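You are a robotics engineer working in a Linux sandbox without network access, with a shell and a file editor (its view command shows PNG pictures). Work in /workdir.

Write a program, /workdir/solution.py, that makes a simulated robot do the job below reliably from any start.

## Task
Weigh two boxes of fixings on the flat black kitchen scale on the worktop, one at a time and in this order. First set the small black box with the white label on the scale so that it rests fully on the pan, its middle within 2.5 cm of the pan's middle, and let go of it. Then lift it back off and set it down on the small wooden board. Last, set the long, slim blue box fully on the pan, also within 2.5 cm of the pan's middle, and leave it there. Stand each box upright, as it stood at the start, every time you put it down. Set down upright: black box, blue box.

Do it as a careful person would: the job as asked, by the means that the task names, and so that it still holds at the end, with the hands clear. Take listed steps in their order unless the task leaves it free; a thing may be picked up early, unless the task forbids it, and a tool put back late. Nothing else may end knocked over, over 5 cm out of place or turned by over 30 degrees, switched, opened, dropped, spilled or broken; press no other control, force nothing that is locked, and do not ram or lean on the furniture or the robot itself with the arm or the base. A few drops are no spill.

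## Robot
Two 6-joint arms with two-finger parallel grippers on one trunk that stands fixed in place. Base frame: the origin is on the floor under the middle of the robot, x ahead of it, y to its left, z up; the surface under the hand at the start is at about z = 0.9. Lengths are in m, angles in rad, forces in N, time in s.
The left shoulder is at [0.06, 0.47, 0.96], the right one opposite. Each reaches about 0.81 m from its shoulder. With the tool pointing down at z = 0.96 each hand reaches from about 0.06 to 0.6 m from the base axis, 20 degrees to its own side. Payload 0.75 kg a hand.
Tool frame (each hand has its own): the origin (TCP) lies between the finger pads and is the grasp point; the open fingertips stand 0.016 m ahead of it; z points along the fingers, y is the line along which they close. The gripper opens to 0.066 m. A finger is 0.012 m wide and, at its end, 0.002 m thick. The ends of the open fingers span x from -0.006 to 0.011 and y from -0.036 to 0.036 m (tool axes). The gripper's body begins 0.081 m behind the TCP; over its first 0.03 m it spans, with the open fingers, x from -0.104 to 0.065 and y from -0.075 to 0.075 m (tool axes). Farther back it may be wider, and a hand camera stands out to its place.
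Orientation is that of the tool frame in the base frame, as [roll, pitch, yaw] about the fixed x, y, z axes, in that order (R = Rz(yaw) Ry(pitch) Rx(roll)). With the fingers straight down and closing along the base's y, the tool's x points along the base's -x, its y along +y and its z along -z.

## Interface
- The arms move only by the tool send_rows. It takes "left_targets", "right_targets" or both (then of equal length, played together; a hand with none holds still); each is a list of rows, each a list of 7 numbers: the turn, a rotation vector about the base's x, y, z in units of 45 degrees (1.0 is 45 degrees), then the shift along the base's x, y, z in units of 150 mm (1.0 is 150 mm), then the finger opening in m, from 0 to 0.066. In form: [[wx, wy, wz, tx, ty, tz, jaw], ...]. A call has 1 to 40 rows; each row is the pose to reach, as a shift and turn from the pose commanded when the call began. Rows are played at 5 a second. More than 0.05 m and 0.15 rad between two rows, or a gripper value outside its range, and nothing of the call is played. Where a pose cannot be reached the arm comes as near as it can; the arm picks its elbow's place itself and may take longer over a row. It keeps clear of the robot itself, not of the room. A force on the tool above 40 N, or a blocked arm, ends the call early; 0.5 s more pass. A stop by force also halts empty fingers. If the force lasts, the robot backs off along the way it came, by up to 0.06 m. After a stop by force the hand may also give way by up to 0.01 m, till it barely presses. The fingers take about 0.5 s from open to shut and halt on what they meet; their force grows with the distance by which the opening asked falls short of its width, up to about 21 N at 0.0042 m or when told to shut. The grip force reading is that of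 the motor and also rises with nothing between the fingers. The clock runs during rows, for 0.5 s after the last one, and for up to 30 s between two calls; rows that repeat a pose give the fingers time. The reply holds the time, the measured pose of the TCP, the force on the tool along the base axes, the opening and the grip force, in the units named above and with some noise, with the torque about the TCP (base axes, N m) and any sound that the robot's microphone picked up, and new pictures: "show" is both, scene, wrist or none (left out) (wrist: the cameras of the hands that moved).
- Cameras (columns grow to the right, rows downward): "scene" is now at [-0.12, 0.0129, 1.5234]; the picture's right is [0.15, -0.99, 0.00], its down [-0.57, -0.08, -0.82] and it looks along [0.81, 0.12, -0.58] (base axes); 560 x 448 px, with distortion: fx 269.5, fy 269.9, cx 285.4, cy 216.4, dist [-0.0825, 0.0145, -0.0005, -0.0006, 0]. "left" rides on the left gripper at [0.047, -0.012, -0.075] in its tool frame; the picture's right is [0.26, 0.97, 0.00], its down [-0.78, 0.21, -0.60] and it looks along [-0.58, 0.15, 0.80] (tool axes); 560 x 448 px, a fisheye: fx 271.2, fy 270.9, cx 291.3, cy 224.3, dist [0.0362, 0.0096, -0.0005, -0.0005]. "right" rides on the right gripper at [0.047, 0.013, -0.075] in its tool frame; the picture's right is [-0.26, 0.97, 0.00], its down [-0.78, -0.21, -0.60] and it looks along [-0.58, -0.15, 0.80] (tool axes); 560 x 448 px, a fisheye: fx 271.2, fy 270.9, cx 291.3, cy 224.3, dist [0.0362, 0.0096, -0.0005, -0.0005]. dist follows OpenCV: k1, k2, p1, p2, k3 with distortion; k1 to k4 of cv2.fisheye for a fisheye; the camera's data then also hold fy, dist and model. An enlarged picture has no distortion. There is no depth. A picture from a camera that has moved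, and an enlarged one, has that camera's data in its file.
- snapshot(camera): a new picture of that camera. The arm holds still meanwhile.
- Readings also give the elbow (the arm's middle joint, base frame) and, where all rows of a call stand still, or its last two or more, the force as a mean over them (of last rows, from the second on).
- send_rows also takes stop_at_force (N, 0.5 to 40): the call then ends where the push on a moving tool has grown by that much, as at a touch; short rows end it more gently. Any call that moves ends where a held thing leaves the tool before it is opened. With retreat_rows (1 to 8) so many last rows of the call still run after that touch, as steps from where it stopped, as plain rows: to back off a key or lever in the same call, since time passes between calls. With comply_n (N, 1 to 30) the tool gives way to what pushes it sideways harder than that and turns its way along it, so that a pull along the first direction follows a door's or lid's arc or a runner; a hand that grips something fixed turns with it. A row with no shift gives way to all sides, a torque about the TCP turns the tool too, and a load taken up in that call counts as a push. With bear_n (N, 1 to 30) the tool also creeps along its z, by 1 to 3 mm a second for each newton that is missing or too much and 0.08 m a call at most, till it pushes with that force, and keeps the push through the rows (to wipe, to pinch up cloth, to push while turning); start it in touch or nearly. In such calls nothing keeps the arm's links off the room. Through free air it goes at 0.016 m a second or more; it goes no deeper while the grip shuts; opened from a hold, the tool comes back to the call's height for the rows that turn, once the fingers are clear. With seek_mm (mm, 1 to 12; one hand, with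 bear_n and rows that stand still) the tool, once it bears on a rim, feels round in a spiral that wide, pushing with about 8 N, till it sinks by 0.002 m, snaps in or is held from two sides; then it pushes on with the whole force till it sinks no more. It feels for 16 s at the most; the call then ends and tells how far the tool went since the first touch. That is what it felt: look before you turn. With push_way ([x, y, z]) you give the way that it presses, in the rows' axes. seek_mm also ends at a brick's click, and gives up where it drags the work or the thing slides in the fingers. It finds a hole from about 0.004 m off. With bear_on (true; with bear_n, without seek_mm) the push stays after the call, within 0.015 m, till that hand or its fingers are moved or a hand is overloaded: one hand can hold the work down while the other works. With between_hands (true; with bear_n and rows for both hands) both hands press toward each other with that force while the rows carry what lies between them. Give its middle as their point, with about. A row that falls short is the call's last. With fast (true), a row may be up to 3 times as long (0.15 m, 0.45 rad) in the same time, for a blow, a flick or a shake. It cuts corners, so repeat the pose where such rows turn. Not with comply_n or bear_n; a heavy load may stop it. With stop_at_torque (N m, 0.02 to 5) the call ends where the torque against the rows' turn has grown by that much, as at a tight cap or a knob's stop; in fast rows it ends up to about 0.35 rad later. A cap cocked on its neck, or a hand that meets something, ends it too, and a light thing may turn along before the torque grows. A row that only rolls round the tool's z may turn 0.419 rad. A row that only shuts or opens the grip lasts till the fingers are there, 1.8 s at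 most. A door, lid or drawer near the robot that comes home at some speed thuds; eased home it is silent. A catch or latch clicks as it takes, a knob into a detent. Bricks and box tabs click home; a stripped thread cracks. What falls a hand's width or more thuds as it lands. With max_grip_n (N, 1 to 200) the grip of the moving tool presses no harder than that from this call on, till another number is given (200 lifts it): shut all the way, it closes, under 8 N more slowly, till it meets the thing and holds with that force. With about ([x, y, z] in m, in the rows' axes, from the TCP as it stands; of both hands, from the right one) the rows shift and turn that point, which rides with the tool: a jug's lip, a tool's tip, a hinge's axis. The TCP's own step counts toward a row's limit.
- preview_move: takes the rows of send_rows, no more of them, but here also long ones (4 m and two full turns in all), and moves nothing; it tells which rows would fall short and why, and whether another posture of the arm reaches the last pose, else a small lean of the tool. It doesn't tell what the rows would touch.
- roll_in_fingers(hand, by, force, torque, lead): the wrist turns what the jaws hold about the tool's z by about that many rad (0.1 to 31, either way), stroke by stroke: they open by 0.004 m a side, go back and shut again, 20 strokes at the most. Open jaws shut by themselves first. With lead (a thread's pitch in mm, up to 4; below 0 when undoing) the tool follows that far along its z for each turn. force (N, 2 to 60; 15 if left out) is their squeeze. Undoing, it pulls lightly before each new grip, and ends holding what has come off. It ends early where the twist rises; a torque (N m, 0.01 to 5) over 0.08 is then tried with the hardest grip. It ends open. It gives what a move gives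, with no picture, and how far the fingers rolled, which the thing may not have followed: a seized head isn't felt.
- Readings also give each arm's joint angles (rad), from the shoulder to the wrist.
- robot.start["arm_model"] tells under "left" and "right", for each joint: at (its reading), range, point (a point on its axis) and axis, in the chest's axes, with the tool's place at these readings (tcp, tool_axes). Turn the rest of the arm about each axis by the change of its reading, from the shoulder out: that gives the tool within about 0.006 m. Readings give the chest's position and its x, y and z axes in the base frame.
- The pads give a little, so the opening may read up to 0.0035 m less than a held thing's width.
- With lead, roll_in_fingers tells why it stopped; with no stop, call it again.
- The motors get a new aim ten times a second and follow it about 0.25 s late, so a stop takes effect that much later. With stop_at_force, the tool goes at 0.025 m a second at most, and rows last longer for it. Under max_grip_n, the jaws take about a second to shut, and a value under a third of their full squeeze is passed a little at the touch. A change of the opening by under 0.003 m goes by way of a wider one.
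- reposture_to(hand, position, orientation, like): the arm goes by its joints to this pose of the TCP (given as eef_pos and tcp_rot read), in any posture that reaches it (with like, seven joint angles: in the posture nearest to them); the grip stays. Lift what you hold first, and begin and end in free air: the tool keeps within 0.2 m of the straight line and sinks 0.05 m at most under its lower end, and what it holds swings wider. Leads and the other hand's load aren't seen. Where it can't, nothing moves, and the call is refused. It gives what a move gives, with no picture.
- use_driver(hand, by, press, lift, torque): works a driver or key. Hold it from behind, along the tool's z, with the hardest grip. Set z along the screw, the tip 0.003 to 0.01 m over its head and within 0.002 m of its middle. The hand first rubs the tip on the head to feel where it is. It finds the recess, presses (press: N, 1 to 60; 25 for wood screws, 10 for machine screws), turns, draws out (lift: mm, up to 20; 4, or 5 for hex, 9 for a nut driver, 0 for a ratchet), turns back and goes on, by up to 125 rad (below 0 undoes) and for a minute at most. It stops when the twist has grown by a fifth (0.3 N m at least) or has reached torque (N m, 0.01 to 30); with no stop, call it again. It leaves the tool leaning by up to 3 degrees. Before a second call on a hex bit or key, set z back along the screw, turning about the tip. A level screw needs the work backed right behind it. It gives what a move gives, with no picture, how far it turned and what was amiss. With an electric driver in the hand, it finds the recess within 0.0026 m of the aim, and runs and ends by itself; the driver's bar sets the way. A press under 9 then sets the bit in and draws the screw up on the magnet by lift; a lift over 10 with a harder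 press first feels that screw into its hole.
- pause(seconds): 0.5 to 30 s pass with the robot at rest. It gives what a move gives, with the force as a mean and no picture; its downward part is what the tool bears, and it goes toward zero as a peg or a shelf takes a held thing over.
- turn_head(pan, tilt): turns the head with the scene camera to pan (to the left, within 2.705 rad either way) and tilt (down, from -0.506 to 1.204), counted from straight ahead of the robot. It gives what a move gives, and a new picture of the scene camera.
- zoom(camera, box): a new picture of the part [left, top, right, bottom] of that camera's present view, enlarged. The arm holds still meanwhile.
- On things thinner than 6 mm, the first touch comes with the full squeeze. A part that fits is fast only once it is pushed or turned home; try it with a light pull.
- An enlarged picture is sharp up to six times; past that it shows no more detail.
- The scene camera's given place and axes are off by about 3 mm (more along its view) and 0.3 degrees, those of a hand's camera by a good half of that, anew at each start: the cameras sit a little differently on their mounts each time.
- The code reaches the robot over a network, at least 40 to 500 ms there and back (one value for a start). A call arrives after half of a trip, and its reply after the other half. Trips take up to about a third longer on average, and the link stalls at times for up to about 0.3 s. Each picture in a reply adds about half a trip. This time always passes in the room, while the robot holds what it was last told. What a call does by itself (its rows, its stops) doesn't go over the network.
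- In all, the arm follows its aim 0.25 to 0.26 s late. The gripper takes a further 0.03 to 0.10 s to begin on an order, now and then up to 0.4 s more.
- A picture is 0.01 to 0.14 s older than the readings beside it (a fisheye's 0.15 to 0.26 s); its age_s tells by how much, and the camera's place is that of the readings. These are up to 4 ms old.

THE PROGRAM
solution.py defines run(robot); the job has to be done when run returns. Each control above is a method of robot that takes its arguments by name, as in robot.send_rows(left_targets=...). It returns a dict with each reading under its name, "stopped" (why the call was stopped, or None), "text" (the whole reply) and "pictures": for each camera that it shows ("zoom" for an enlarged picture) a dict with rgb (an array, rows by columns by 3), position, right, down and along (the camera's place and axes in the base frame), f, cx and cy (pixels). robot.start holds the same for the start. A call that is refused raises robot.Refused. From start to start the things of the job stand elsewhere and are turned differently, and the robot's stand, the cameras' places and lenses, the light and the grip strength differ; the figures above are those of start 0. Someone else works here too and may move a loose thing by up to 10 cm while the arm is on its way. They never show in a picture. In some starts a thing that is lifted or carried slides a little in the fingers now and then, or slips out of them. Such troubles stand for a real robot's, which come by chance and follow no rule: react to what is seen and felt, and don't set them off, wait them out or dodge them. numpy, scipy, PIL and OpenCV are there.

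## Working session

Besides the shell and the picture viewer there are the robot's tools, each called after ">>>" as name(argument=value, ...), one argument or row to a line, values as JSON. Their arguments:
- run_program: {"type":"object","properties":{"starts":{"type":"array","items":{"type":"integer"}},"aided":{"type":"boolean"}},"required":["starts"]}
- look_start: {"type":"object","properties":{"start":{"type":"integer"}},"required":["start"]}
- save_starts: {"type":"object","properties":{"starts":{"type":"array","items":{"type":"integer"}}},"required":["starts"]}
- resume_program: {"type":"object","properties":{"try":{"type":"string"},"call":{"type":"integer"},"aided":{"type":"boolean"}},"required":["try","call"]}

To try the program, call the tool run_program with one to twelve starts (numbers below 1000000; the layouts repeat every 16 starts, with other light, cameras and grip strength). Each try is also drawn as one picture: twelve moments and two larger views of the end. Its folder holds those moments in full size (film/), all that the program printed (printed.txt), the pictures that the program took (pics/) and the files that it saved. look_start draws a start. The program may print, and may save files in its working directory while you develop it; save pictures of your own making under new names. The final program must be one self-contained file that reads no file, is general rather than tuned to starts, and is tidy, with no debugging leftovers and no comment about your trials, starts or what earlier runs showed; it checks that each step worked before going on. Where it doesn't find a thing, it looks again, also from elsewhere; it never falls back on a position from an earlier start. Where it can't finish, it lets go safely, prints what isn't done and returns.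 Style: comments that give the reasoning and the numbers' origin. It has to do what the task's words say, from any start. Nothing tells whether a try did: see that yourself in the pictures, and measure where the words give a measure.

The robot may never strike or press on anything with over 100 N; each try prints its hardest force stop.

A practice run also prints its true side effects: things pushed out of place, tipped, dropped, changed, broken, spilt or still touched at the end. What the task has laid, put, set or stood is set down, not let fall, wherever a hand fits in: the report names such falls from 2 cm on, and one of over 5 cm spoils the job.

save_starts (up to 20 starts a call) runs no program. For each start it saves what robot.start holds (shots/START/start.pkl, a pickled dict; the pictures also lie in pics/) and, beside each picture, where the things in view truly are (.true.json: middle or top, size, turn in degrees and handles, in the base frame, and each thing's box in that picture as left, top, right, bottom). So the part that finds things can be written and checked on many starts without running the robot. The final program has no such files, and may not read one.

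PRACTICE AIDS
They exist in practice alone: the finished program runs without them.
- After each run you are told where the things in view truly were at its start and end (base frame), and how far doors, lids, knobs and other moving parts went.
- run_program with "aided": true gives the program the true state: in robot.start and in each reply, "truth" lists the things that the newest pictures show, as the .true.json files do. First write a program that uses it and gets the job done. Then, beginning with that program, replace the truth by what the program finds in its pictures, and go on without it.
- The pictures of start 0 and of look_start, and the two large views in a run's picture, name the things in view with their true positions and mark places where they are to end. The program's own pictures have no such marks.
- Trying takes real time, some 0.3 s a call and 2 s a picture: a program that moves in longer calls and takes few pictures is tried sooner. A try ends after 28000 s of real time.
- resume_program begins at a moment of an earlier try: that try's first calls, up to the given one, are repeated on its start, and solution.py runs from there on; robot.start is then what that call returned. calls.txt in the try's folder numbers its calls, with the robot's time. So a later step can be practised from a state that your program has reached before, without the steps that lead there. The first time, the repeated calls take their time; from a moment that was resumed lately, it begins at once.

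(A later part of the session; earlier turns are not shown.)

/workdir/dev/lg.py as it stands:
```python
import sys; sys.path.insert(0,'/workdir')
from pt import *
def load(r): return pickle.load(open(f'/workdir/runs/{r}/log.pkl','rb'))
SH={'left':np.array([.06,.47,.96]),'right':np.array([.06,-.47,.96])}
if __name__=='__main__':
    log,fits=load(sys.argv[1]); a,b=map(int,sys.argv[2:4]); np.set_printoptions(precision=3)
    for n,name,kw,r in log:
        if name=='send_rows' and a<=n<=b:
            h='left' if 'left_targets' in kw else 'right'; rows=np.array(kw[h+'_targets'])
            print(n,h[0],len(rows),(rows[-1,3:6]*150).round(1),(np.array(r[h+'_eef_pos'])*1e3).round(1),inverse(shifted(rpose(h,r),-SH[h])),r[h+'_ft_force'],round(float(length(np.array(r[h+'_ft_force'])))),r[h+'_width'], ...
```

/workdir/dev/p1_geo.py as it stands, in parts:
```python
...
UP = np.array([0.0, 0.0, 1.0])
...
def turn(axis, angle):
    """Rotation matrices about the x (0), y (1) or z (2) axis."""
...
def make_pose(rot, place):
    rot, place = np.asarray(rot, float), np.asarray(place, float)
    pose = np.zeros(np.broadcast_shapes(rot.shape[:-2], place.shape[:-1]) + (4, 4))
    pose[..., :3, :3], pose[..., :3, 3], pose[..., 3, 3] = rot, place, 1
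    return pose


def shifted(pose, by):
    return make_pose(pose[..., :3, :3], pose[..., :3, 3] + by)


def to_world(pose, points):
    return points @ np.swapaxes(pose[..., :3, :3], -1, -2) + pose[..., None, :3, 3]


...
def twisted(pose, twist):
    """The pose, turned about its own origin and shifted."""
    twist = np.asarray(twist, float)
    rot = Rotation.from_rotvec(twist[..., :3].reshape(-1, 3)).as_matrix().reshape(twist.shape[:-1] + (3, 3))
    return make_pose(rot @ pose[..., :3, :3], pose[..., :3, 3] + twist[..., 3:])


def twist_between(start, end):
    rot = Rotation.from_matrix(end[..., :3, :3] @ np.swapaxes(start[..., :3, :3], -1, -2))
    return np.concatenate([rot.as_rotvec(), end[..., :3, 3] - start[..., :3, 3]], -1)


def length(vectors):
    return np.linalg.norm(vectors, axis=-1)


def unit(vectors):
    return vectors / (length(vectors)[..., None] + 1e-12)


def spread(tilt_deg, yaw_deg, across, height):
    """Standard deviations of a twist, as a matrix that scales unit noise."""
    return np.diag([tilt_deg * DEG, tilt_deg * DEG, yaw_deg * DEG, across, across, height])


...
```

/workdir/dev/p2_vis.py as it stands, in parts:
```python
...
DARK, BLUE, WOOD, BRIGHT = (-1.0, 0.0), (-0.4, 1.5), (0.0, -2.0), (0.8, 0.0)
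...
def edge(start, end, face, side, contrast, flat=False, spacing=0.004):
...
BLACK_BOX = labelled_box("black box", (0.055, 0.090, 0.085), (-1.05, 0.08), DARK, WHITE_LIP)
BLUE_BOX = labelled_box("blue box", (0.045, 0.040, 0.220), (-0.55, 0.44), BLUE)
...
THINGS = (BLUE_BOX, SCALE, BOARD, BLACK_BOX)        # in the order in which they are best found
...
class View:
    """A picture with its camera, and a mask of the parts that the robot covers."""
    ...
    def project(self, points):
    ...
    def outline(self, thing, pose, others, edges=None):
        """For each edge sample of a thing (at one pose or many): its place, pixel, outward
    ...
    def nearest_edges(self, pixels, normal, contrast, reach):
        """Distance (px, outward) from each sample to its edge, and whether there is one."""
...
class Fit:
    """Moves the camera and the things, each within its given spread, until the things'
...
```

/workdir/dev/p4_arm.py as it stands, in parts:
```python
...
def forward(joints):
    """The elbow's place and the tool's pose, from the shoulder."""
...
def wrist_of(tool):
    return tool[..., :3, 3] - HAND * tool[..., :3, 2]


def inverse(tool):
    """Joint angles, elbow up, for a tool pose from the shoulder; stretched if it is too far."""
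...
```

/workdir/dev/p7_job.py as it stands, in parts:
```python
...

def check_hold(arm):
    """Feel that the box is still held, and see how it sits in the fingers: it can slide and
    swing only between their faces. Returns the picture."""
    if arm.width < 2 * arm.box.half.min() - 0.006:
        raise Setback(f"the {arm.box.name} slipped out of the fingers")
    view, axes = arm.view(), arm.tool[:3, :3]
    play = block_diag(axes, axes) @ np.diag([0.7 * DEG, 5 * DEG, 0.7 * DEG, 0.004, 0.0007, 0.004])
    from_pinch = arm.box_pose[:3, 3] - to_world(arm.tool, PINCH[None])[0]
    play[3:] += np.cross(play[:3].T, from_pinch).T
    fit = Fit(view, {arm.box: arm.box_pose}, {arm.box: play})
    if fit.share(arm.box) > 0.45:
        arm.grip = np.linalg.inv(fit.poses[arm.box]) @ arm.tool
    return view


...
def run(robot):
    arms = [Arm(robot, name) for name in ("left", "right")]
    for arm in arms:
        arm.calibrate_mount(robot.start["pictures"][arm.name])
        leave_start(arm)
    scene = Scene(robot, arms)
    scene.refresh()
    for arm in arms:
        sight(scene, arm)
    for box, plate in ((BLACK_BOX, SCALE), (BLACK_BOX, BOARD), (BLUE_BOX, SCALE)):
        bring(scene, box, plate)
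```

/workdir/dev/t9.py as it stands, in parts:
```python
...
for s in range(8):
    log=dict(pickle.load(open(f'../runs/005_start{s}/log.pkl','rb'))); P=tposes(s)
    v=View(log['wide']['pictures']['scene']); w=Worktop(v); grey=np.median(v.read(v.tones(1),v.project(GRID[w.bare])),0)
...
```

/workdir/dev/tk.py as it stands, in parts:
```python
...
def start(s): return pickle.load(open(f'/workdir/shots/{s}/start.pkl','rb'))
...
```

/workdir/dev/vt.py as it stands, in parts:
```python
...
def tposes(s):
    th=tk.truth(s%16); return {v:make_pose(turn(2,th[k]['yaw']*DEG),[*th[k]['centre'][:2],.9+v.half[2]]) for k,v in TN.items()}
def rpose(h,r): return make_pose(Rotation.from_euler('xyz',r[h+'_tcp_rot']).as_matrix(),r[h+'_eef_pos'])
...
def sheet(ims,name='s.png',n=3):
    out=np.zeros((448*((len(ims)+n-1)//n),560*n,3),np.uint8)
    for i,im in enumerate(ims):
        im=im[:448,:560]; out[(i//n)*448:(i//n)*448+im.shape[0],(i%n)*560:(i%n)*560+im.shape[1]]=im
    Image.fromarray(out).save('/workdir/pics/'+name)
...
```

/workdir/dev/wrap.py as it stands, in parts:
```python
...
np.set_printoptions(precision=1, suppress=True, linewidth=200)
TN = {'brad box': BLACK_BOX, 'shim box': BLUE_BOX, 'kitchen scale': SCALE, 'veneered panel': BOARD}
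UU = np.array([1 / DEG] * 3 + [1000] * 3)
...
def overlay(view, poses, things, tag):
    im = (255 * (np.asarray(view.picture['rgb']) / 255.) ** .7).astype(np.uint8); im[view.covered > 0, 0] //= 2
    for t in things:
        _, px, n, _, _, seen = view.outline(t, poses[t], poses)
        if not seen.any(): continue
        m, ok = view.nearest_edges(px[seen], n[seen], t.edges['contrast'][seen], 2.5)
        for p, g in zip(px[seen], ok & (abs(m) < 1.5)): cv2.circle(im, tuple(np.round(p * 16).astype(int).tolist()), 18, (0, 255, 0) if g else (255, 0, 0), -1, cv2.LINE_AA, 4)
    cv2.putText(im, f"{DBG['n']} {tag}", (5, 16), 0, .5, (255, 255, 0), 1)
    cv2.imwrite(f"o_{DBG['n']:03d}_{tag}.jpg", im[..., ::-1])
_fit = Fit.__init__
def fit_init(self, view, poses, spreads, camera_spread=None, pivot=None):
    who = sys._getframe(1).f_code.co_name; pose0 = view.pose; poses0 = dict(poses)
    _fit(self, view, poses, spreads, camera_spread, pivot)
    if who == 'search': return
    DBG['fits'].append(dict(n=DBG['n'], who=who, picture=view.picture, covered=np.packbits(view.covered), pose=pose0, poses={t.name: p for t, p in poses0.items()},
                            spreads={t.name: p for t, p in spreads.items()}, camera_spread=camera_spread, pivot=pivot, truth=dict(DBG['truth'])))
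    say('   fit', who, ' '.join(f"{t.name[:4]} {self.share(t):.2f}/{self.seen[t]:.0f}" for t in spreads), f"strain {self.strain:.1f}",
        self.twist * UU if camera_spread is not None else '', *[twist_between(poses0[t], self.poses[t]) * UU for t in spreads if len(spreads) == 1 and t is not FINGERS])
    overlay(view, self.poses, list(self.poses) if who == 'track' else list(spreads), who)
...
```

View /workdir/pics/s.png

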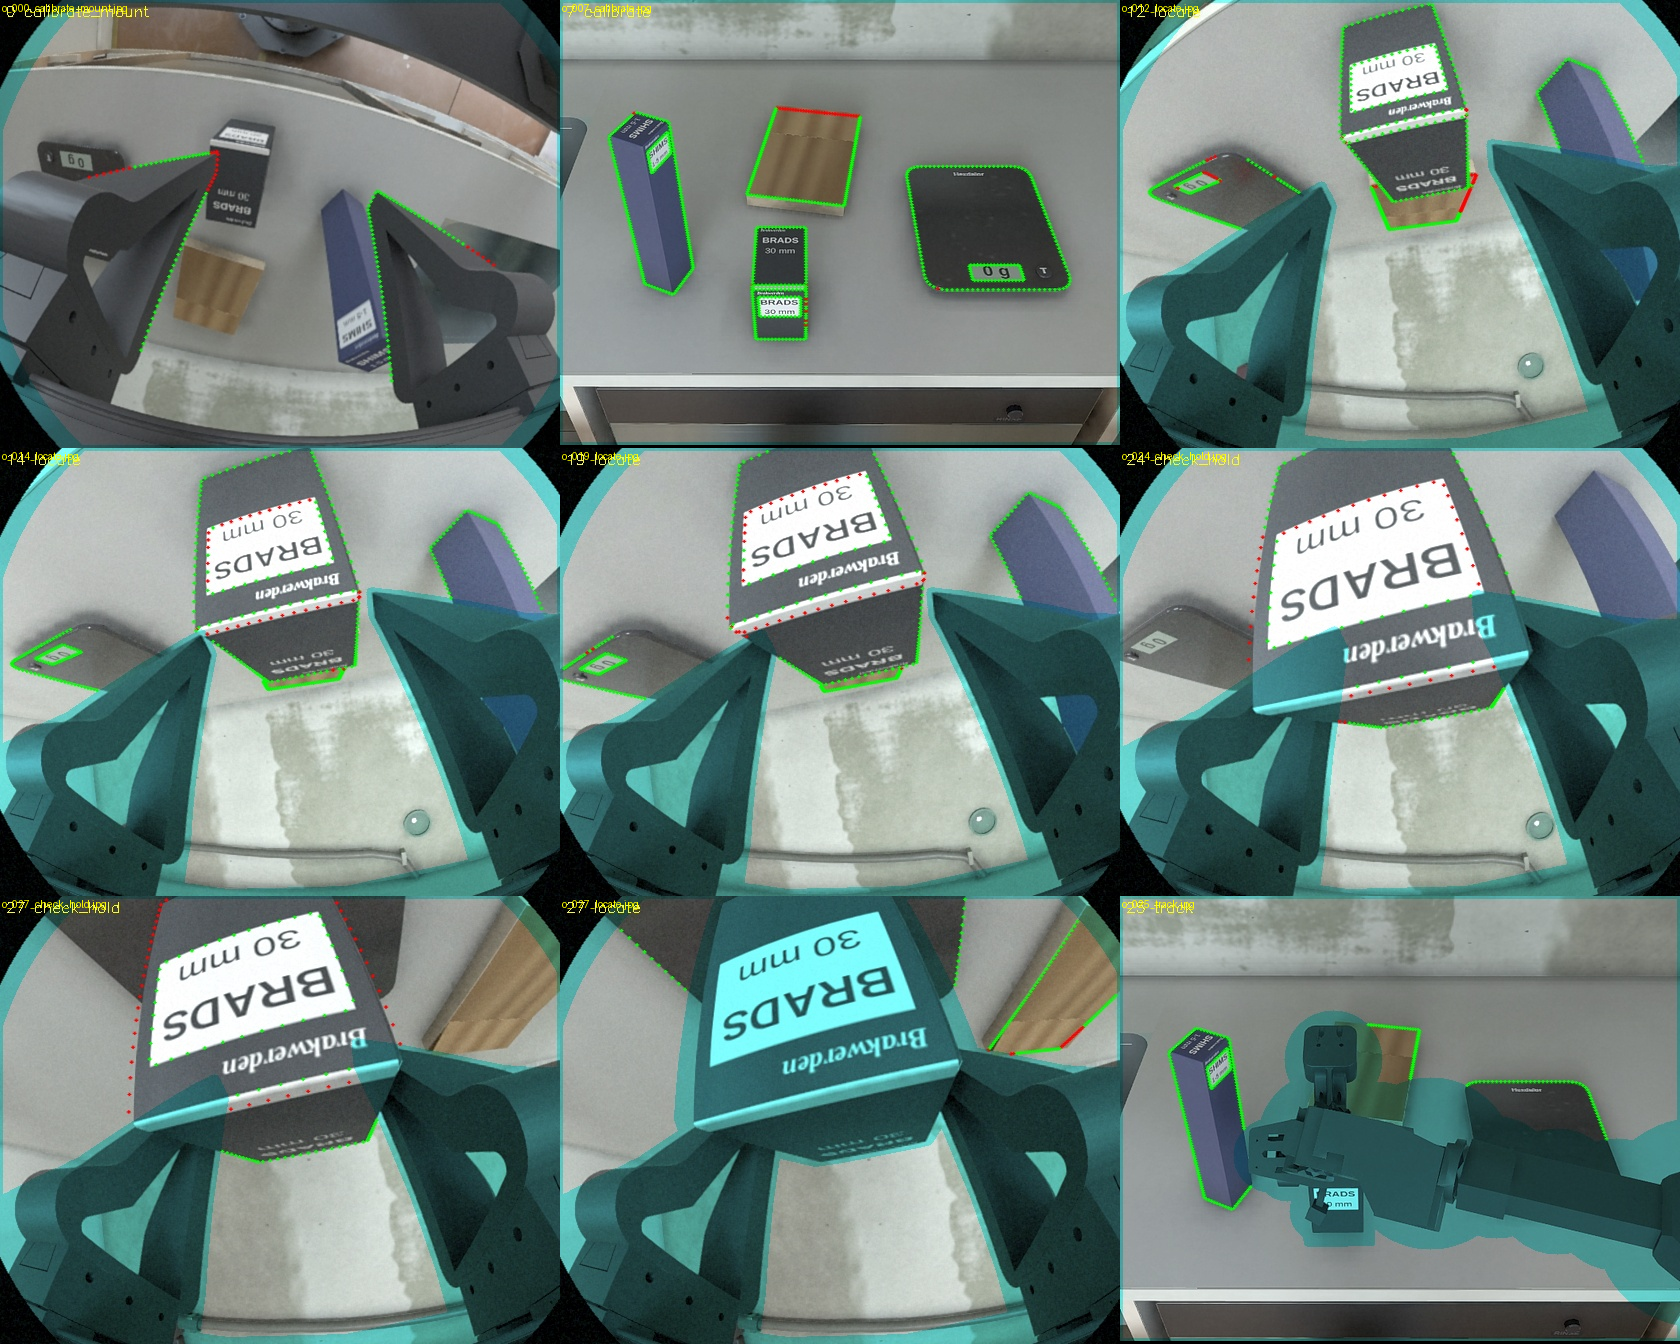

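```bash
cd /workdir/dev; cat > t11.py <<'E'
from lg import *
def jac(q): return twist_between(forward(q)[1],forward(q+1e-6*np.eye(6))[1]).T/1e-6
def series(run):
    log,fits=load(run); s=int(run.split('start')[1]); st=tk.start(s); cmd={}; last={}; out=[]
    for h in SH:
        cmd[h]=make_pose(turn(1,np.pi),np.array(st[h+'_eef_pos'])+[0,0,.006]); last[h]=inverse(shifted(rpose(h,st),-SH[h]))
    for n,name,kw,r in log:
        if name!='send_rows': continue
        if r['stopped']: break
        h='left' if 'left_targets' in kw else 'right'; rows=np.array(kw[h+'_targets'])
        c0=cmd[h]; cmd[h]=twisted(cmd[h],rows[-1,:6]*np.repeat([np.pi/4,.15],3)); q=inverse(shifted(rpose(h,r),-SH[h])); qc=inverse(shifted(cmd[h],-SH[h]))
        out.append((n,h,q,q-last[h],qc-q,jac(q).T@np.r_[r[h+'_torque'],r[h+'_ft_force']],r[h+'_width'])); last[h]=q
    return out
if __name__=='__main__':
  for n,h,q,dq,lead,tau,w in series(sys.argv[1]):
    f=lambda v,k: ' '.join(f'{x:{k}}' for x in v)
    print(f'{n:3d}',h[0],'dq',f(dq*1e3,'5.0f'),' lead',f(lead*1e3,'4.0f'),' tau',f(tau,'5.2f'),'HOLD' if w<.06 else '')
E
python3 t11.py 007_start0; python3 t11.py 007_start1
```

```text
  1 l dq     0  -115    43     1    88     0  lead    0  -22  -24   -3   12   -1  tau  0.06  1.25 -1.84  0.08 -3.20 -0.04 
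  2 l dq  1007  -845   973  -371  -428  1857  lead  -14  -21   10    9  -19   -4  tau  0.30 -0.23 -3.84 -0.61 -2.20 -0.06 
  3 r dq     2   -96   -27    -4   134    -1  lead   -2  -23  -22    4    7    3  tau -0.12  2.66  1.97 -0.14 -0.42  0.04 
  4 r dq  -806  -509   495   368  -290 -1660  lead   10  -17    4   -5  -15    6  tau -0.40 -0.13 -3.75  0.46 -2.12  0.04 
 11 r dq  1260  1015  -589 -1002  -286  2194  lead    0   11  -39   -4   10   -0  tau -2.49  1.29  4.96  0.66  4.47 -0.02 
 13 r dq   -33    22    69   -16  -103    51  lead   -3    7  -32    1   15   -6  tau  1.17 -2.67 -3.15 -0.51 -1.37  0.00 
 15 r dq    -2     2     0     3    -4    -0  lead   -4  -19  -21    4    9   -5  tau  2.11 -0.83 -3.31 -0.39 -2.62 -0.04 
 16 r dq    -2   -10     7     6    -4    -3  lead   -3  -28  -26   -0   13   -0  tau  3.10 -0.51 -5.45 -0.58 -4.70 -0.02 
 17 r dq     1    -4   -11    -6    11     6  lead   -1  -33  -29    0    8   -3  tau  0.97  2.50 -0.48  0.39 -1.61 -0.04 
 18 r dq   -27     5    24    -3   -61     8  lead   -4    5  -14   -0    6   -2  tau  0.70 -2.95 -2.74 -0.65 -0.77 -0.02 
 20 r dq    -0    12     5     3     4     2  lead   -5    7  -36    4   16  -13  tau -2.72  1.11  4.87  0.43  3.77 -0.02 
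 21 r dq   -27    35    -3    -7   -39    -5  lead   -6    3  -26    3    3  -12  tau -1.55  0.26  3.10  0.32  2.99 -0.00 
 22 r dq    -0    -1     2     0    -4    -1  lead   -5    4  -28    3    7  -11  tau -1.02 -0.07  2.88  0.29  2.73 -0.07 HOLD
 23 r dq    -1     2  -126    27   109   -90  lead   -4  -33  -44    1   18  -13  tau -1.27  6.14  4.96  1.11  1.42  0.01 HOLD
 26 r dq  -582  -473   681   131  -503  -392  lead   -2  -40  -10   -4   -2   -3  tau  2.41  1.87 -4.04 -0.07 -3.18 -0.04 HOLD
 29 r dq   -10    -1    58   -50   -69    29  lead    3  -18  -16  -10    6    5  tau  1.21  0.81 -2.61 -0.14 -1.70  0.01 HOLD
 30 r dq     9    -0     2   -22    -2    24  lead    3   -2  -23   -0   10   -1  tau -0.33 -0.14  0.09  0.05  0.07  0.05 HOLD
 31 r dq     1     8    -1     7     8     1  lead    2    1  -27    2    6   -8  tau -1.26  1.41  4.59  0.46  2.40  0.00 HOLD
 32 r dq     0     3    -1     3    -4    -2  lead   -1    1  -30    3    5  -13  tau -0.14  1.80  4.02  0.56  2.08 -0.05 HOLD
 33 r dq    -1     6     2    -4   -10    -2  lead   -1   -0  -11   -7    1    2  tau  0.56 -1.28 -1.52  0.01 -0.34  0.09 HOLD
 34 r dq    -1     1    16    -9   -14    14  lead    0    1  -16   -8    4    5  tau  0.21 -1.12 -1.02 -0.06 -0.04  0.04 HOLD
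 35 r dq     1     3     3   -11   -10    13  lead    3    5  -10   -7    3    8  tau -0.15 -3.63 -3.37 -0.47 -0.47  0.03 HOLD
 36 r dq     1     0     5   -14   -10    10  lead    3   10  -11    5   11    1  tau  0.30 -4.80 -4.19 -0.54 -1.04  0.08 HOLD
 37 r dq     0     0    -1     1     4     0  lead    2    5  -19   13   19  -12  tau -0.59  0.28  1.68  0.08  0.60  0.04 HOLD
 38 r dq     1    -1     1    17    13   -15  lead    2    6  -20   -4    6    4  tau -0.74  0.17  2.78  0.37  1.41  0.07 
 39 r dq    17   -40    -1   -13    29    12  lead    4  -28  -13   -1    7    3  tau  0.02  1.51 -1.69 -0.19 -1.69  0.02 
 40 r dq    31   -65    12    11    49    -2  lead    2  -26  -13   10   16  -11  tau  0.94  0.29 -4.13 -0.58 -2.91 -0.03 
 41 r dq    48   -84     4    32   114   -26  lead   -0  -21  -28    6    8  -10  tau -0.21  3.61  2.71  0.43  0.09 -0.04 
 43 r dq  -665  -428  -160   904   772 -1806  lead   12  -14  -18   -7   -4   11  tau  0.29  2.14  2.22 -0.22 -0.28  0.02 
 45 r dq   861   415   571 -1800  -857  2768  lead    4    8  -13    6    1  -12  tau -0.27 -2.15 -2.45 -0.78  0.46  0.04 
 47 r dq   -42    34     3   -55   -65    37  lead   -3   10  -16   -4   -3    0  tau -0.33 -1.67  0.24  0.19  1.03  0.07 
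 49 r dq   -23   -11    13   -48   -50    18  lead   -2  -23  -11   11    1   -8  tau  2.22  1.67 -2.06 -0.57 -1.55  0.03 
 50 r dq    -2   -14     1    23    -1   -16  lead    2  -22   -9    1    8   -1  tau  1.12  1.87 -2.24 -0.53 -1.56  0.08 
 51 r dq   -68    90   -51   -93   -49    69  lead   -2    5  -22    7    0  -10  tau -0.49 -1.27  1.90  0.63  1.12  0.06 
 53 r dq   -58    93   -67   -67   -37    46  lead   -2    3  -26   15   -2  -18  tau -1.19 -1.03  2.96  0.85  1.25  0.04 
 54 r dq    -6     1    -3    -7   -10     3  lead    4    3  -23   21    7  -21  tau -0.34 -0.89  1.16  0.33  0.89  0.07 HOLD
 55 r dq     3   -34   -35   127     0  -151  lead    2  -38  -26    9    1  -15  tau -0.34  5.74  4.44  1.09 -0.56 -0.02 HOLD
 58 r dq    46   654 -1115   801   -95 -1025  lead    2   -3  -40    5    7   -9  tau -2.97  2.13  5.56  0.38  3.57 -0.07 HOLD
 61 r dq     0     5    36   -80   -35    85  lead   -0  -13  -28   11    9  -20  tau  0.79  0.02 -1.53 -0.06 -0.94  0.05 HOLD
 62 r dq    -3     1     5    -5     0    -4  lead    1  -24  -29    9   12  -20  tau  0.41  2.42  1.36  0.31 -0.10  0.04 HOLD
 63 r dq    -0    -1     1     5    -4    -8  lead    5  -27  -42    9   19  -10  tau -0.80  4.12  3.15  0.35  1.02 -0.06 HOLD
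 64 r dq     0    -1     2   -10     2    15  lead    7  -29  -50   15   24  -17  tau -0.98  3.84  2.51  0.41  0.64  0.08 HOLD
 65 r dq     5     1     4   -29    -0    34  lead    3  -20  -28   15    9  -17  tau  0.88  0.65 -1.71 -0.04 -1.21  0.09 HOLD
 66 r dq    -0    -0     6     2    -8     0  lead   -1  -12  -27   19    8  -23  tau  1.16 -1.20 -2.42 -0.12 -1.20  0.12 HOLD
 67 r dq    -2    -2     2    10    -4   -12  lead    1  -13  -38   25   20  -28  tau -1.30  1.27  2.72  0.27  1.37  0.04 HOLD
 68 r dq    -0     0    -6    19     9   -20  lead    1  -14  -33    6   11   -9  tau -1.74  2.36  3.90  0.30  1.97 -0.09 
 69 r dq    17   -69   103   -82   -14    90  lead    3  -38  -23    9    8   -7  tau  2.33  2.84 -2.62 -0.05 -2.46  0.10 
 70 r dq    18  -100   133   -74    -7    88  lead    4  -35  -26   26   11  -25  tau  2.45  3.10 -2.46 -0.16 -2.30 -0.00 
 71 r dq    34  -121   138   -35    20    53  lead    3  -41  -10   10   10   -7  tau  1.42  2.82 -2.77 -0.23 -2.54  0.06 
 73 r dq  -790  -949   228  1408  1224 -2053  lead    9  -12   -4   -8   -1    6  tau -0.33 -0.29 -4.12  0.62 -2.88  0.05 
 75 r dq   958   822  -334  -204 -1224   628  lead    3    1  -18  -10   -8   13  tau -0.37 -0.00  3.77 -0.11  2.61  0.04 
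 77 r dq    -6   151  -163    73    -0   -71  lead   -1    2  -28  -14    5   15  tau  1.74  1.44  5.41 -0.09  3.32 -0.08 
 79 r dq   -17     0   -10   102    15  -116  lead   -2  -20  -32  -17   13   15  tau  1.06  2.19  1.79 -0.06  0.66 -0.07 
 80 r dq    -3    -0   -13    -2    19    -4  lead    1  -32  -24  -24    3   24  tau  0.26  3.44  2.02 -0.19  0.48 -0.07 
 81 r dq     4    -6     5   -20   -12    17  lead    1  -38  -18  -13    5   18  tau -2.43  0.59 -4.52 -0.02 -3.20  0.05 
 82 r dq     5    56   -83   -15    13    23  lead    2    3  -30   -7    9   12  tau  0.90  1.54  5.58 -0.11  3.49  0.05 
 84 r dq    -9    17   -12    65    16   -64  lead   -1    1  -31  -19   10   19  tau  2.28  0.88  5.07 -0.11  3.46 -0.05 
 85 r dq     7    75   -98   -35    16    30  lead    2    9  -47  -19   21   21  tau  0.69  1.16  5.07 -0.13  3.55  0.06 
 86 r dq    -1    10   -24    -1    19     5  lead    3   -1  -23  -18    2   16  tau  1.93 -2.43  2.75  0.19  2.87  0.05 HOLD
 87 r dq     0    51  -217   -70   170    80  lead    3    7  -65  -10   25   17  tau  0.39  4.07  5.65 -0.24  3.93 -0.00 HOLD
  1 l dq     2   -96   -27     1   134     2  lead   -2  -26  -17   -0    2   -2  tau  0.19  2.97  2.59  0.04 -0.10  0.04 
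  2 l dq   809  -523   514  -374  -300  1667  lead  -14  -14   -1    9  -10   -8  tau  0.30 -0.16 -4.13 -0.66 -2.24 -0.04 
  3 r dq    -0  -122    51     1    77     0  lead    0  -17  -26   -1   20    1  tau  0.06 -1.43 -5.44  0.07 -5.87 -0.01 
  4 r dq -1006  -872  1028   357  -444 -1865  lead   18  -25   15  -10  -25   14  tau -0.48 -0.31 -4.10  0.50 -2.10  0.05 
 11 r dq  1465  1263  -679 -1518  -242  2437  lead   -0   19  -50    0    9   -5  tau -4.99 -0.07  4.03  1.23  5.55  0.01 
 13 r dq   -13     2    37    -0   -80    35  lead   -6  -12  -29    4    7  -10  tau  4.07  0.13 -2.76 -0.81 -3.32 -0.03 
 15 r dq    -6    28   -85    12    58   -25  lead   -6   18  -51    5   17  -16  tau -5.04  0.41  4.14  1.08  5.13  0.04 
 16 r dq   -55    19    -0    -3   -52    -1  lead   -5   20  -48   -2    7  -16  tau -1.13 -1.36  1.05  0.29  2.74 -0.00 
 18 r dq     0    -4    56   -16   -44    16  lead    0  -30  -34    1    7  -10  tau  5.34  1.38 -4.00 -0.78 -5.92 -0.02 
 19 r dq     3   -28     8    -1    -5     5  lead   -1  -24  -45    5   17  -17  tau  4.92  2.07 -3.37 -0.47 -6.02  0.05 
 20 r dq   -54    21   -22    -1   -46   -10  lead   -4   17  -49   -3    9  -16  tau -3.10 -0.87  2.46  0.67  4.12  0.07 
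 21 r dq    -0    15    -1    -9    -7    -2  lead   -4   20  -51    1   15  -15  tau -4.69 -0.42  3.84  0.98  5.10  0.01 
 22 r dq    -1     0    -0     0    -1     0  lead   -3   20  -50    1   15  -15  tau -1.74 -1.45  1.05  0.18  2.53 -0.03 HOLD
 23 r dq    -1    -1   -91    27    50  -111  lead   -3  -31  -67    2   18  -26  tau  0.12  6.79  4.01  2.07  0.00  0.00 HOLD
```

```bash
cd /workdir/dev; cat > t12.py <<'E'
from t11 import *
from scipy.optimize import least_squares
D=[]
for s in (0,9):
    L=pickle.load(open(f'../runs/006_start{s}/log.pkl','rb'))
    for h in SH:
        d=[(q,c-q,np.array(F)) for tag,hh,c,q,t,F in L if hh==h and tag>=0]
        q=np.mean([x[0] for x in d],0); F=np.array([x[2] for x in d]); J=jac(q)[3:]
        print(s,h,q,'max F',length(F).max())
        for nm,A in (('3',np.linalg.inv(J[:,:3].T)),('6',np.linalg.pinv(J.T)[:,:3])):
            tau=np.linalg.solve(A,F.T).T; print('   ',nm,np.percentile(tau,3,0),np.percentile(tau,97,0))
for run in ('007_start0','007_start1'):
    log,_=load(run); T={'3':[],'6':[]}
    for n,name,kw,r in log:
        if name=='send_rows' and 'right_targets' in kw and r['right_width']>.06:
            q=inverse(shifted(rpose('right',r),-SH['right'])); J=jac(q)[3:]
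            for nm,A in (('3',np.linalg.inv(J[:,:3].T)),('6',np.linalg.pinv(J.T)[:,:3])): T[nm].append(np.linalg.solve(A,r['right_ft_force']))
            if length(np.array(r['right_ft_force']))>14: print(n,q[2].round(2),round(length(np.array(r['right_ft_force']))),T['3'][-1],T['6'][-1])
E
python3 t12.py
```

```text
0 left [-0.12 -0.2   1.66 -0.66  1.1   0.92] max F 17.892177061498135
    3 [-0.97 -1.56 -5.15] [2.05 3.69 4.91]
    6 [-1.08 -1.03 -7.38] [2.28 3.27 7.11]
0 right [ 0.83  0.16  1.52 -0.37  1.02  0.76] max F 19.29378138157474
    3 [-0.83 -1.7  -5.36] [1.23 4.55 5.28]
    6 [-0.9  -0.93 -7.68] [1.36 4.09 7.6 ]
9 left [-0.13 -0.2   1.66 -0.66  1.1   0.92] max F 16.156113394006617
    3 [-0.69 -1.82 -4.25] [1.93 2.95 4.35]
    6 [-0.73 -1.36 -6.27] [2.17 2.78 6.27]
9 right [ 0.83  0.16  1.52 -0.37  1.02  0.76] max F 19.40051545706969
    3 [-0.83 -1.82 -5.63] [1.33 4.74 4.64]
    6 [-0.92 -1.17 -8.29] [1.47 4.56 6.79]
4 1.61 14 [-0.42 -0.41 -4.02] [ 0.14  1.2  -5.77]
11 1.02 21 [-2.31  0.98  4.65] [-2.28 -1.3   8.84]
15 1.09 14 [ 2.21 -1.01 -3.49] [ 2.27  0.46 -6.19]
16 1.1 25 [ 3.3  -0.79 -5.73] [  3.43   1.82 -10.51]
20 1.12 21 [-2.93  1.39  5.15] [-3.05 -0.68  9.  ]
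40 1.77 15 [ 0.77  0.59 -3.83] [ 1.05  1.45 -5.43]
68 0.98 16 [-1.99  2.6   4.13] [-2.39  1.97  5.66]
69 1.08 26 [ 2.65  2.6  -2.86] [ 3.22  3.32 -4.51]
70 1.21 24 [ 2.72  2.87 -2.69] [ 3.3   3.5  -4.07]
71 1.35 22 [ 1.13  2.92 -2.67] [ 1.63  3.43 -3.76]
73 1.58 15 [-0.15 -0.03 -3.87] [ 0.55  1.68 -5.8 ]
75 1.24 17 [-0.43 -0.42  3.36] [-0.35 -0.86  4.75]
77 1.08 24 [1.81 1.58 5.55] [2.02 0.81 7.87]
81 1.06 27 [-2.58  0.23 -4.89] [-2.88  1.07 -7.32]
82 0.98 27 [0.98 1.88 5.91] [1.24 0.91 8.65]
84 0.97 27 [2.46 1.16 5.35] [2.79 0.17 8.09]
85 0.87 28 [0.72 1.36 5.27] [0.98 0.28 8.2 ]
3 0.58 32 [ 0.05 -0.98 -4.99] [  0.06   2.96 -11.65]
4 1.6 16 [-0.54 -0.71 -4.5 ] [ 0.03  0.97 -6.31]
11 0.92 27 [-4.78 -0.15  3.95] [-4.78 -4.01 11.31]
13 0.96 19 [ 4.4  -0.04 -2.93] [ 4.5   2.51 -7.68]
15 0.88 28 [-5.39  0.61  4.34] [-5.42 -3.46 12.2 ]
18 0.93 32 [ 5.7   1.18 -4.2 ] [  5.98   5.57 -12.26]
19 0.94 30 [ 4.71  2.2  -3.24] [  5.01   6.19 -10.41]
20 0.92 20 [-2.71 -0.98  2.35] [-2.93 -3.55  7.07]
21 0.92 28 [-4.94 -0.3   3.95] [-5.25 -4.01 10.84]
```

```bash
cd /workdir/dev; cat > t12.py <<'E'
from t11 import *
def jw(q): return (wrist_of(forward(q+1e-6*np.eye(6))[1])-wrist_of(forward(q)[1])).T[:,:3]/1e-6
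for s in (0,9):
    L=pickle.load(open(f'../runs/006_start{s}/log.pkl','rb'))
    for h in SH:
        d=[(q,c-q,np.array(F)) for tag,hh,c,q,t,F in L if hh==h and tag>=0]
        q=np.mean([x[0] for x in d],0); F=np.array([x[2] for x in d]); tau=F@jw(q)
        print(s,h,q,'max F',length(F).max(),np.percentile(tau,3,0),np.percentile(tau,97,0))
for run in ('007_start0','007_start1'):
    log,_=load(run)
    for n,name,kw,r in log:
        if name=='send_rows' and 'right_targets' in kw:
            q=inverse(shifted(rpose('right',r),-SH['right'])); F=np.array(r['right_ft_force']); w=unit(wrist_of(forward(q)[1]))
            if length(F)>19: print(n,q[2].round(2),round(length(F)),'radial',round(F@w),F@jw(q),r['right_width'])
E
python3 t12.py
```

```text
0 left [-0.12 -0.2   1.66 -0.66  1.1   0.92] max F 17.892177061498135 [-0.62 -2.08 -2.39] [0.67 3.4  2.91]
0 right [ 0.83  0.16  1.52 -0.37  1.02  0.76] max F 19.29378138157474 [-0.61 -2.12 -2.19] [0.64 4.06 2.73]
9 left [-0.13 -0.2   1.66 -0.66  1.1   0.92] max F 16.156113394006617 [-0.65 -1.87 -2.21] [0.59 3.15 2.49]
9 right [ 0.83  0.16  1.52 -0.37  1.02  0.76] max F 19.40051545706969 [-0.65 -2.43 -2.18] [0.66 4.57 2.72]
11 1.02 21 radial -20 [ 0.08 -2.37  1.3 ] 0.066
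16 1.1 25 radial 25 [ 0.34  3.33 -1.62] 0.066
20 1.12 21 radial -20 [-0.51 -1.99  1.77] 0.066
26 1.67 20 radial 17 [ 0.92  4.67 -1.24] 0.0548
58 0.93 27 radial -27 [-1.02 -0.98  2.45] 0.0548
69 1.08 26 radial 24 [ 0.56  4.55 -0.91] 0.0658
70 1.21 24 radial 22 [ 0.68  4.59 -0.97] 0.0658
71 1.35 22 radial 20 [-0.5   4.56 -1.03] 0.0658
77 1.08 24 radial -24 [ 0.97 -1.79  2.17] 0.0658
81 1.06 27 radial 26 [-1.32  3.59 -1.53] 0.0658
82 0.98 27 radial -27 [ 0.16 -1.87  2.16] 0.0658
84 0.97 27 radial -26 [ 1.13 -2.38  1.81] 0.0658
85 0.87 28 radial -27 [-0.15 -2.3   1.61] 0.0658
86 0.85 28 radial -27 [ 0.82 -5.08  0.1 ] 0.0457
87 0.63 26 radial -26 [-0.29  0.2   1.78] 0.0457
90 0.64 36 radial -36 [ 0.34 -1.08  1.89] 0.0447
3 0.58 32 radial 31 [0.05 4.44 0.43] 0.066
11 0.92 27 radial -27 [ 0.19 -2.37  1.73] 0.066
15 0.88 28 radial -28 [-0.3  -1.77  1.96] 0.066
18 0.93 32 radial 32 [-0.09  3.84 -1.54] 0.066
19 0.94 30 radial 28 [-0.54  4.57 -0.87] 0.066
20 0.92 20 radial -19 [ 0.71 -2.57  0.76] 0.066
21 0.92 28 radial -28 [ 0.03 -2.6   1.65] 0.066
26 0.91 29 radial -28 [-0.33 -2.55  1.71] 0.0
```

```bash
cd /workdir/dev; cat > t13.py <<'E'
from lg import *
ims=[]
for run,ns in (('007_start0',(24,52,56,72,83,88)),('007_start1',(24,))):
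    _,fits=load(run)
    for n in ns:
        f=[f for f in fits if f['n']==n][0]; ims.append((255*(f['picture']['rgb']/255.)**.7).astype(np.uint8))
ims.append(cv2.resize(ims[0][180:300,100:250],None,fx=3.73,fy=3.73,interpolation=cv2.INTER_CUBIC))
ims.append(cv2.resize(ims[0][150:270,290:440],None,fx=3.73,fy=3.73,interpolation=cv2.INTER_CUBIC))
sheet(ims)
E
python3 t13.py
```

```text
(no output)
```

View /workdir/pics/s.png

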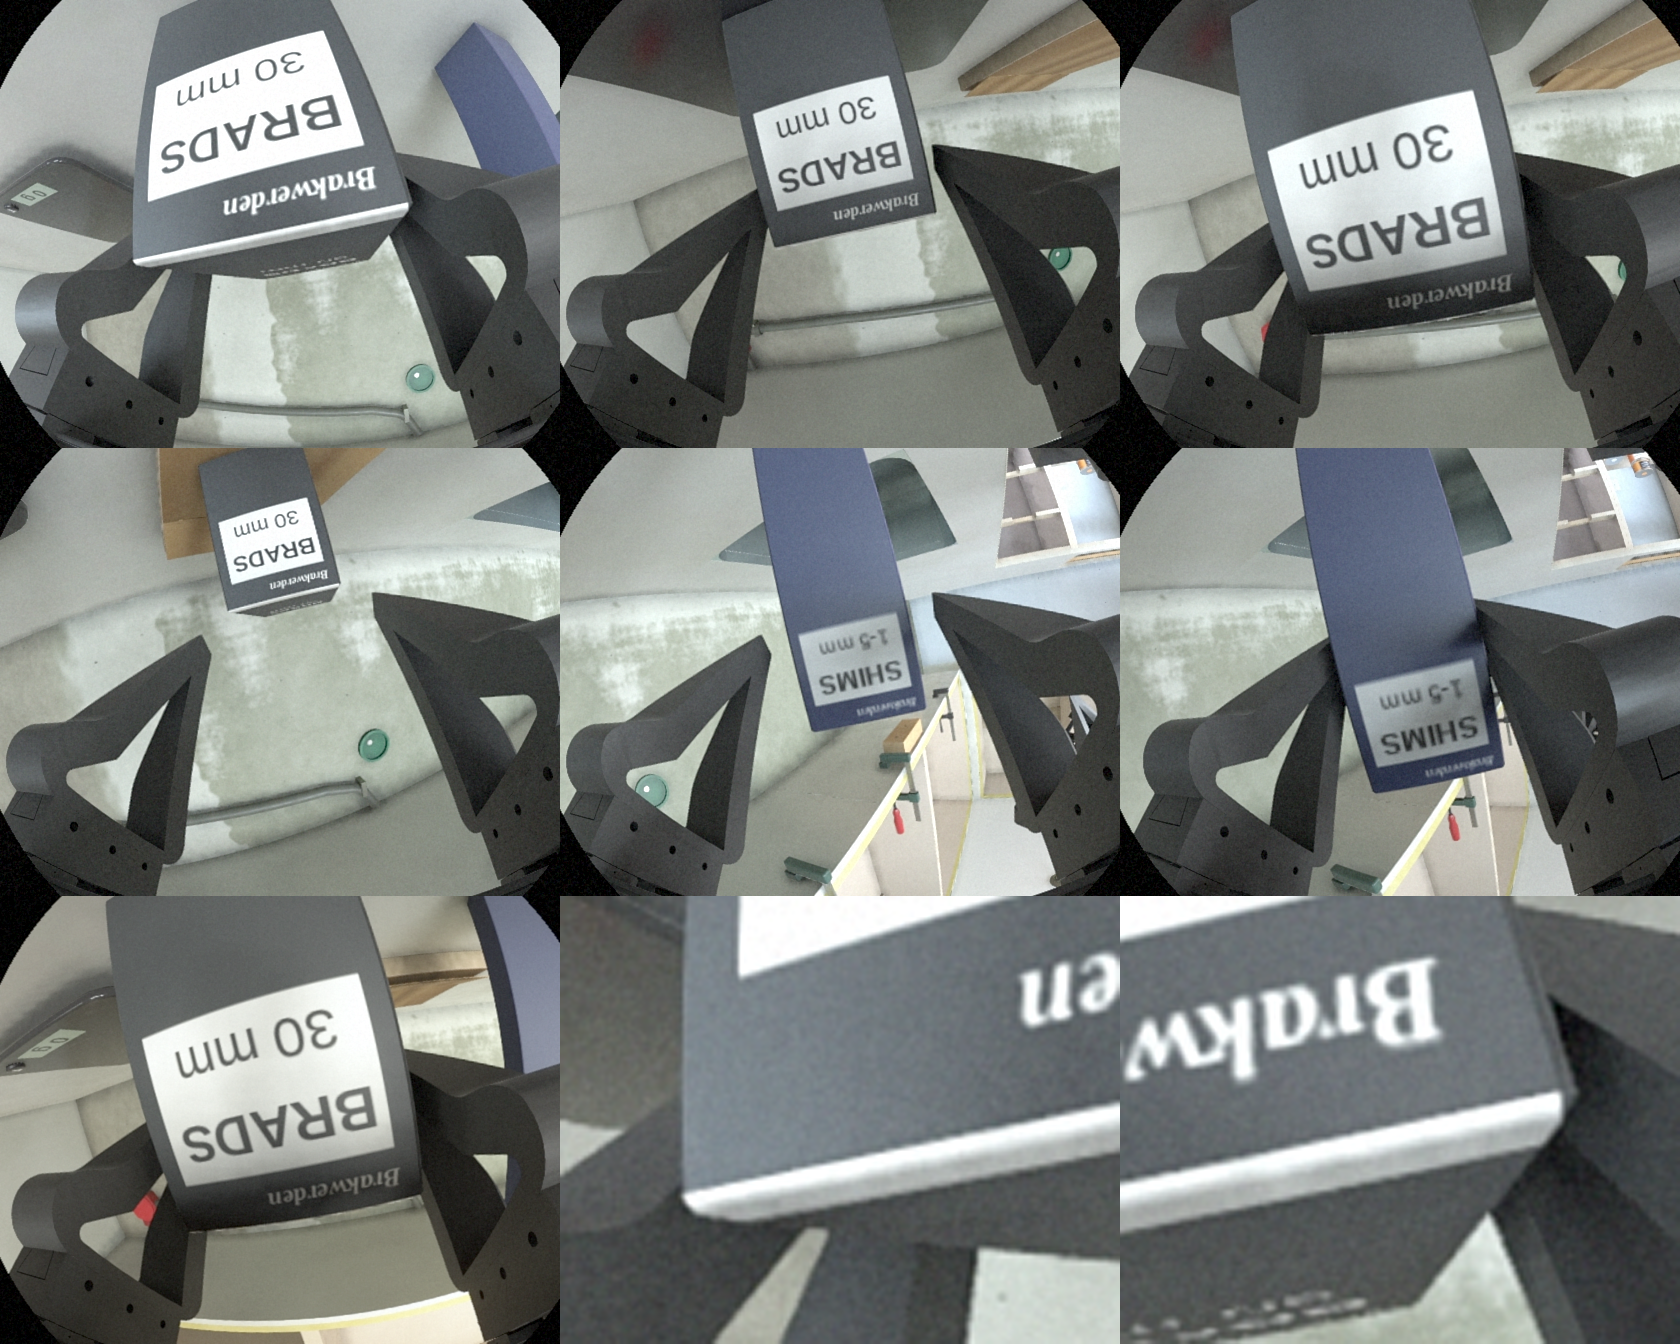

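```bash
cd /workdir/dev; cat > t14.py <<'E'
from lg import *
from scipy.optimize import least_squares
BY={t.name:t for t in THINGS}
def refit(f):
    v=View(f['picture'],f['pose']); v.covered=np.unpackbits(f['covered'])[:v.covered.size].reshape(v.covered.shape)
    return v,Fit(v,{BY[k]:p for k,p in f['poses'].items()},{BY[k]:p for k,p in f['spreads'].items()},f['camera_spread'],f['pivot'])
def model(box,p):
    w,d,h=box.half*2; lw,lt,lb,dw,y1,z1,y2,z2=p/1e3
    E=[]; half=np.array([w+dw,d+dw,h+dw])/2; axes=np.eye(3)
    def ed(a,b,*k,**kw): return edge(a,b,*k,spacing=length(np.subtract(a,b))/20,**kw)
    for k,a,b in itertools.product(range(3),(-1,1),(-1,1)):
        face,side=a*axes[k-1],b*axes[k-2]
        if k==0 and a==1 and b==-1: continue
        E.append(ed((face+side-axes[k])*half,(face+side+axes[k])*half,face,side,DARK if box is BLACK_BOX else BLUE))
    for sg in(-1,1):
        y=sg*d/2; f=[0,sg,0]; t,b=h/2-lt,h/2-lb
        E+=[ed([-lw/2,y,t],[lw/2,y,t],f,UP,BRIGHT,True),ed([-lw/2,y,b],[lw/2,y,b],f,-UP,BRIGHT,True)]+[ed([s*lw/2,y,t],[s*lw/2,y,b],f,[s,0,0],BRIGHT,True) for s in(-1,1)]
    E+=[ed([-w/2.2,-d/2+y1,h/2+z1],[w/2.2,-d/2+y1,h/2+z1],[0,-.3,.95],[0,-.5,-.85],BRIGHT,True),ed([-w/2.2,-d/2+y2,h/2+z2],[w/2.2,-d/2+y2,h/2+z2],UP,[0,1,0],BRIGHT,True)]
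    return np.concatenate(E)
if __name__=='__main__':
  for box,p in ((BLACK_BOX,np.array([46,11,44,0,0,-.5,5,.5])),(BLUE_BOX,np.array([37.5,9,36,0,0,-.5,2.5,.5]))):
    V=[]
    for run in sys.argv[1:]:
        for f in load(run)[1]:
            if f['who'] in('locate','check_hold') and box.name in f['spreads']:
                v,fit=refit(f)
                if fit.seen[box]>450: V.append([v,fit.poses[box]])
    for s in range(8):
        d=dict(pickle.load(open(f'../runs/005_start{s}/log.pkl','rb'))); n='brad box' if box is BLACK_BOX else 'shim box'
        if n in d:
            v=View(d[n]['pictures']['zoom']); V.append([v,Fit(v,tposes(s),{box:spread(0,1,.005,.006)}).poses[box]])
    p0=p.copy()
    for reach in (5,3,2.5):
        obs=[]; E=model(box,p)
        for v,P in V:
            _,px,n,size,_,seen=v.outline(box,P,{},E); m,ok=v.nearest_edges(px,n,E['contrast'],reach); ok&=seen; obs.append((ok,(px+m[:,None]*n)[ok],n[ok]))
        def res(x):
            E=model(box,x[:8])
            return np.concatenate([((v.project(to_world(twisted(P,t/1e3),E['at'][ok]))-px)*n).sum(1) for (v,P),t,(ok,px,n) in zip(V,x[8:].reshape(-1,6),obs)]+[(x[:8]-p0)*.5,x[8:]*.02])
        r=least_squares(res,np.r_[p,np.zeros(6*len(V))],loss='cauchy',f_scale=.5,max_nfev=15); p=r.x[:8]
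        for a,t in zip(V,r.x[8:].reshape(-1,6)): a[1]=twisted(a[1],t/1e3)
        print(box.name,len(V),p,np.median(abs(r.fun)),np.mean(abs(r.fun)<1))
E
python3 t14.py 007_start0 007_start1
```

```text
black box 24 [44.33 11.77 44.71 -0.47 -0.07 -0.18  5.41  0.88] 0.1259801171128654 0.9162424803331791
black box 24 [44.61 12.31 45.47 -0.28  0.   -0.64  5.57  0.39] 0.12640149421403293 0.9740647234335552
black box 24 [44.8  12.41 45.76 -0.1  -0.03 -0.69  5.55  0.36] 0.11747633996490764 0.9843462246777164
blue box 12 [36.6  10.02 37.25 -0.14  0.27 -1.04  2.38  0.63] 0.1270664913158791 0.965142598460842
blue box 12 [36.44  9.97 37.21 -0.32  0.45 -1.2   2.46  0.51] 0.09684576982885959 0.9764599366229063
blue box 12 [36.43  9.97 37.21 -0.34  0.46 -1.22  2.47  0.49] 0.09485180396140153 0.9777878513145966
```

```bash
cd /workdir/dev; python3 lg.py 007_start1 20 30; python3 - <<'E'
from lg import *
log,_=load('007_start1'); print(log[-1][3]['text']); print((np.array(log[-1][2]['right_targets'])[:9,3:6]*150).round(1))
E
```

```text
20 r 8 [ 32.8   1.3 -27.1] [334.1  86.  973.7] [ 1.404  0.843  0.919 -1.169  1.314  1.66 ] [-4.5, -19.0, 1.2] 20 0.066 0.1
21 r 5 [ 0.6  1.1 -8.7] [334.9  87.9 966.6] [ 1.403  0.858  0.918 -1.179  1.307  1.657] [-4.7, -27.5, 0.2] 28 0.066 0.1
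22 r 4 [0. 0. 0.] [335.3  87.9 966.7] [ 1.403  0.859  0.918 -1.179  1.306  1.658] [-3.0, -11.8, 2.5] 12 0.0545 31.3
23 r 10 [-0.1 -1.2 62.7] [336.   89.2 993.7] [ 1.402  0.857  0.826 -1.152  1.356  1.546] [-0.7, -2.3, -11.8] 12 0.0545 32.0
26 r 19 [ 146.5 -167.2   13.2] [ 372.6   65.1 1026.7] [ 1.326  0.749  0.906 -1.128  1.292  1.53 ] [-6.3, -27.7, -3.3] 29 0.0 24.6
time: 56.6
left_eef_pos: [0.2958, 0.3834, 1.1983]
left_tcp_rot: [-3.117, 0.459, 2.183]
left_ft_force: [4.2, -0.8, 8.0]
left_torque: [0.11, 0.34, -0.07]
left_width: 0.066
left_grip_force: 0.0
left_joint angles: [0.059, -0.475, 0.0, 1.623, 0.374, 1.705, -0.801]
left_elbow: [-0.024, 0.475, 1.2539]
right_eef_pos: [0.3726, 0.0651, 1.0267]
right_tcp_rot: [-3.141, 1.122, -3.117]
right_ft_force: [-6.3, -27.7, -3.3]
right_torque: [0.14, -0.12, 0.32]
right_width: 0.0
right_grip_force: 24.6
right_joint angles: [1.326, 0.749, 0.0, 0.908, -1.127, 1.29, 1.531]
right_elbow: [0.12, -0.2299, 1.139]
right joints allow a turn about the tool's z of: [1.396, -4.538]
chest position: [-0.0001, 0.0001, 0.9601]
chest axes: [[1.0, 0.0, 0.0], [0.0, 1.0, 0.0], [0.0, 0.0, 1.0]]
head pan, tilt: [0.0, 0.752]
stopped in row 7 (right hand): the held thing left the tool; the commanded pose is now the measured one
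[[ -0.5   0.7   5.6]
 [ -1.6   1.7  15.8]
 [  9.7  -5.7  14.2]
 [ 22.7 -14.4  14.9]
 [ 35.1 -23.6  14.8]
 [ 47.1 -33.3  14.7]
 [ 58.7 -43.4  14.6]
 [ 69.9 -54.   14.4]
 [ 80.6 -65.1  14.3]]
```

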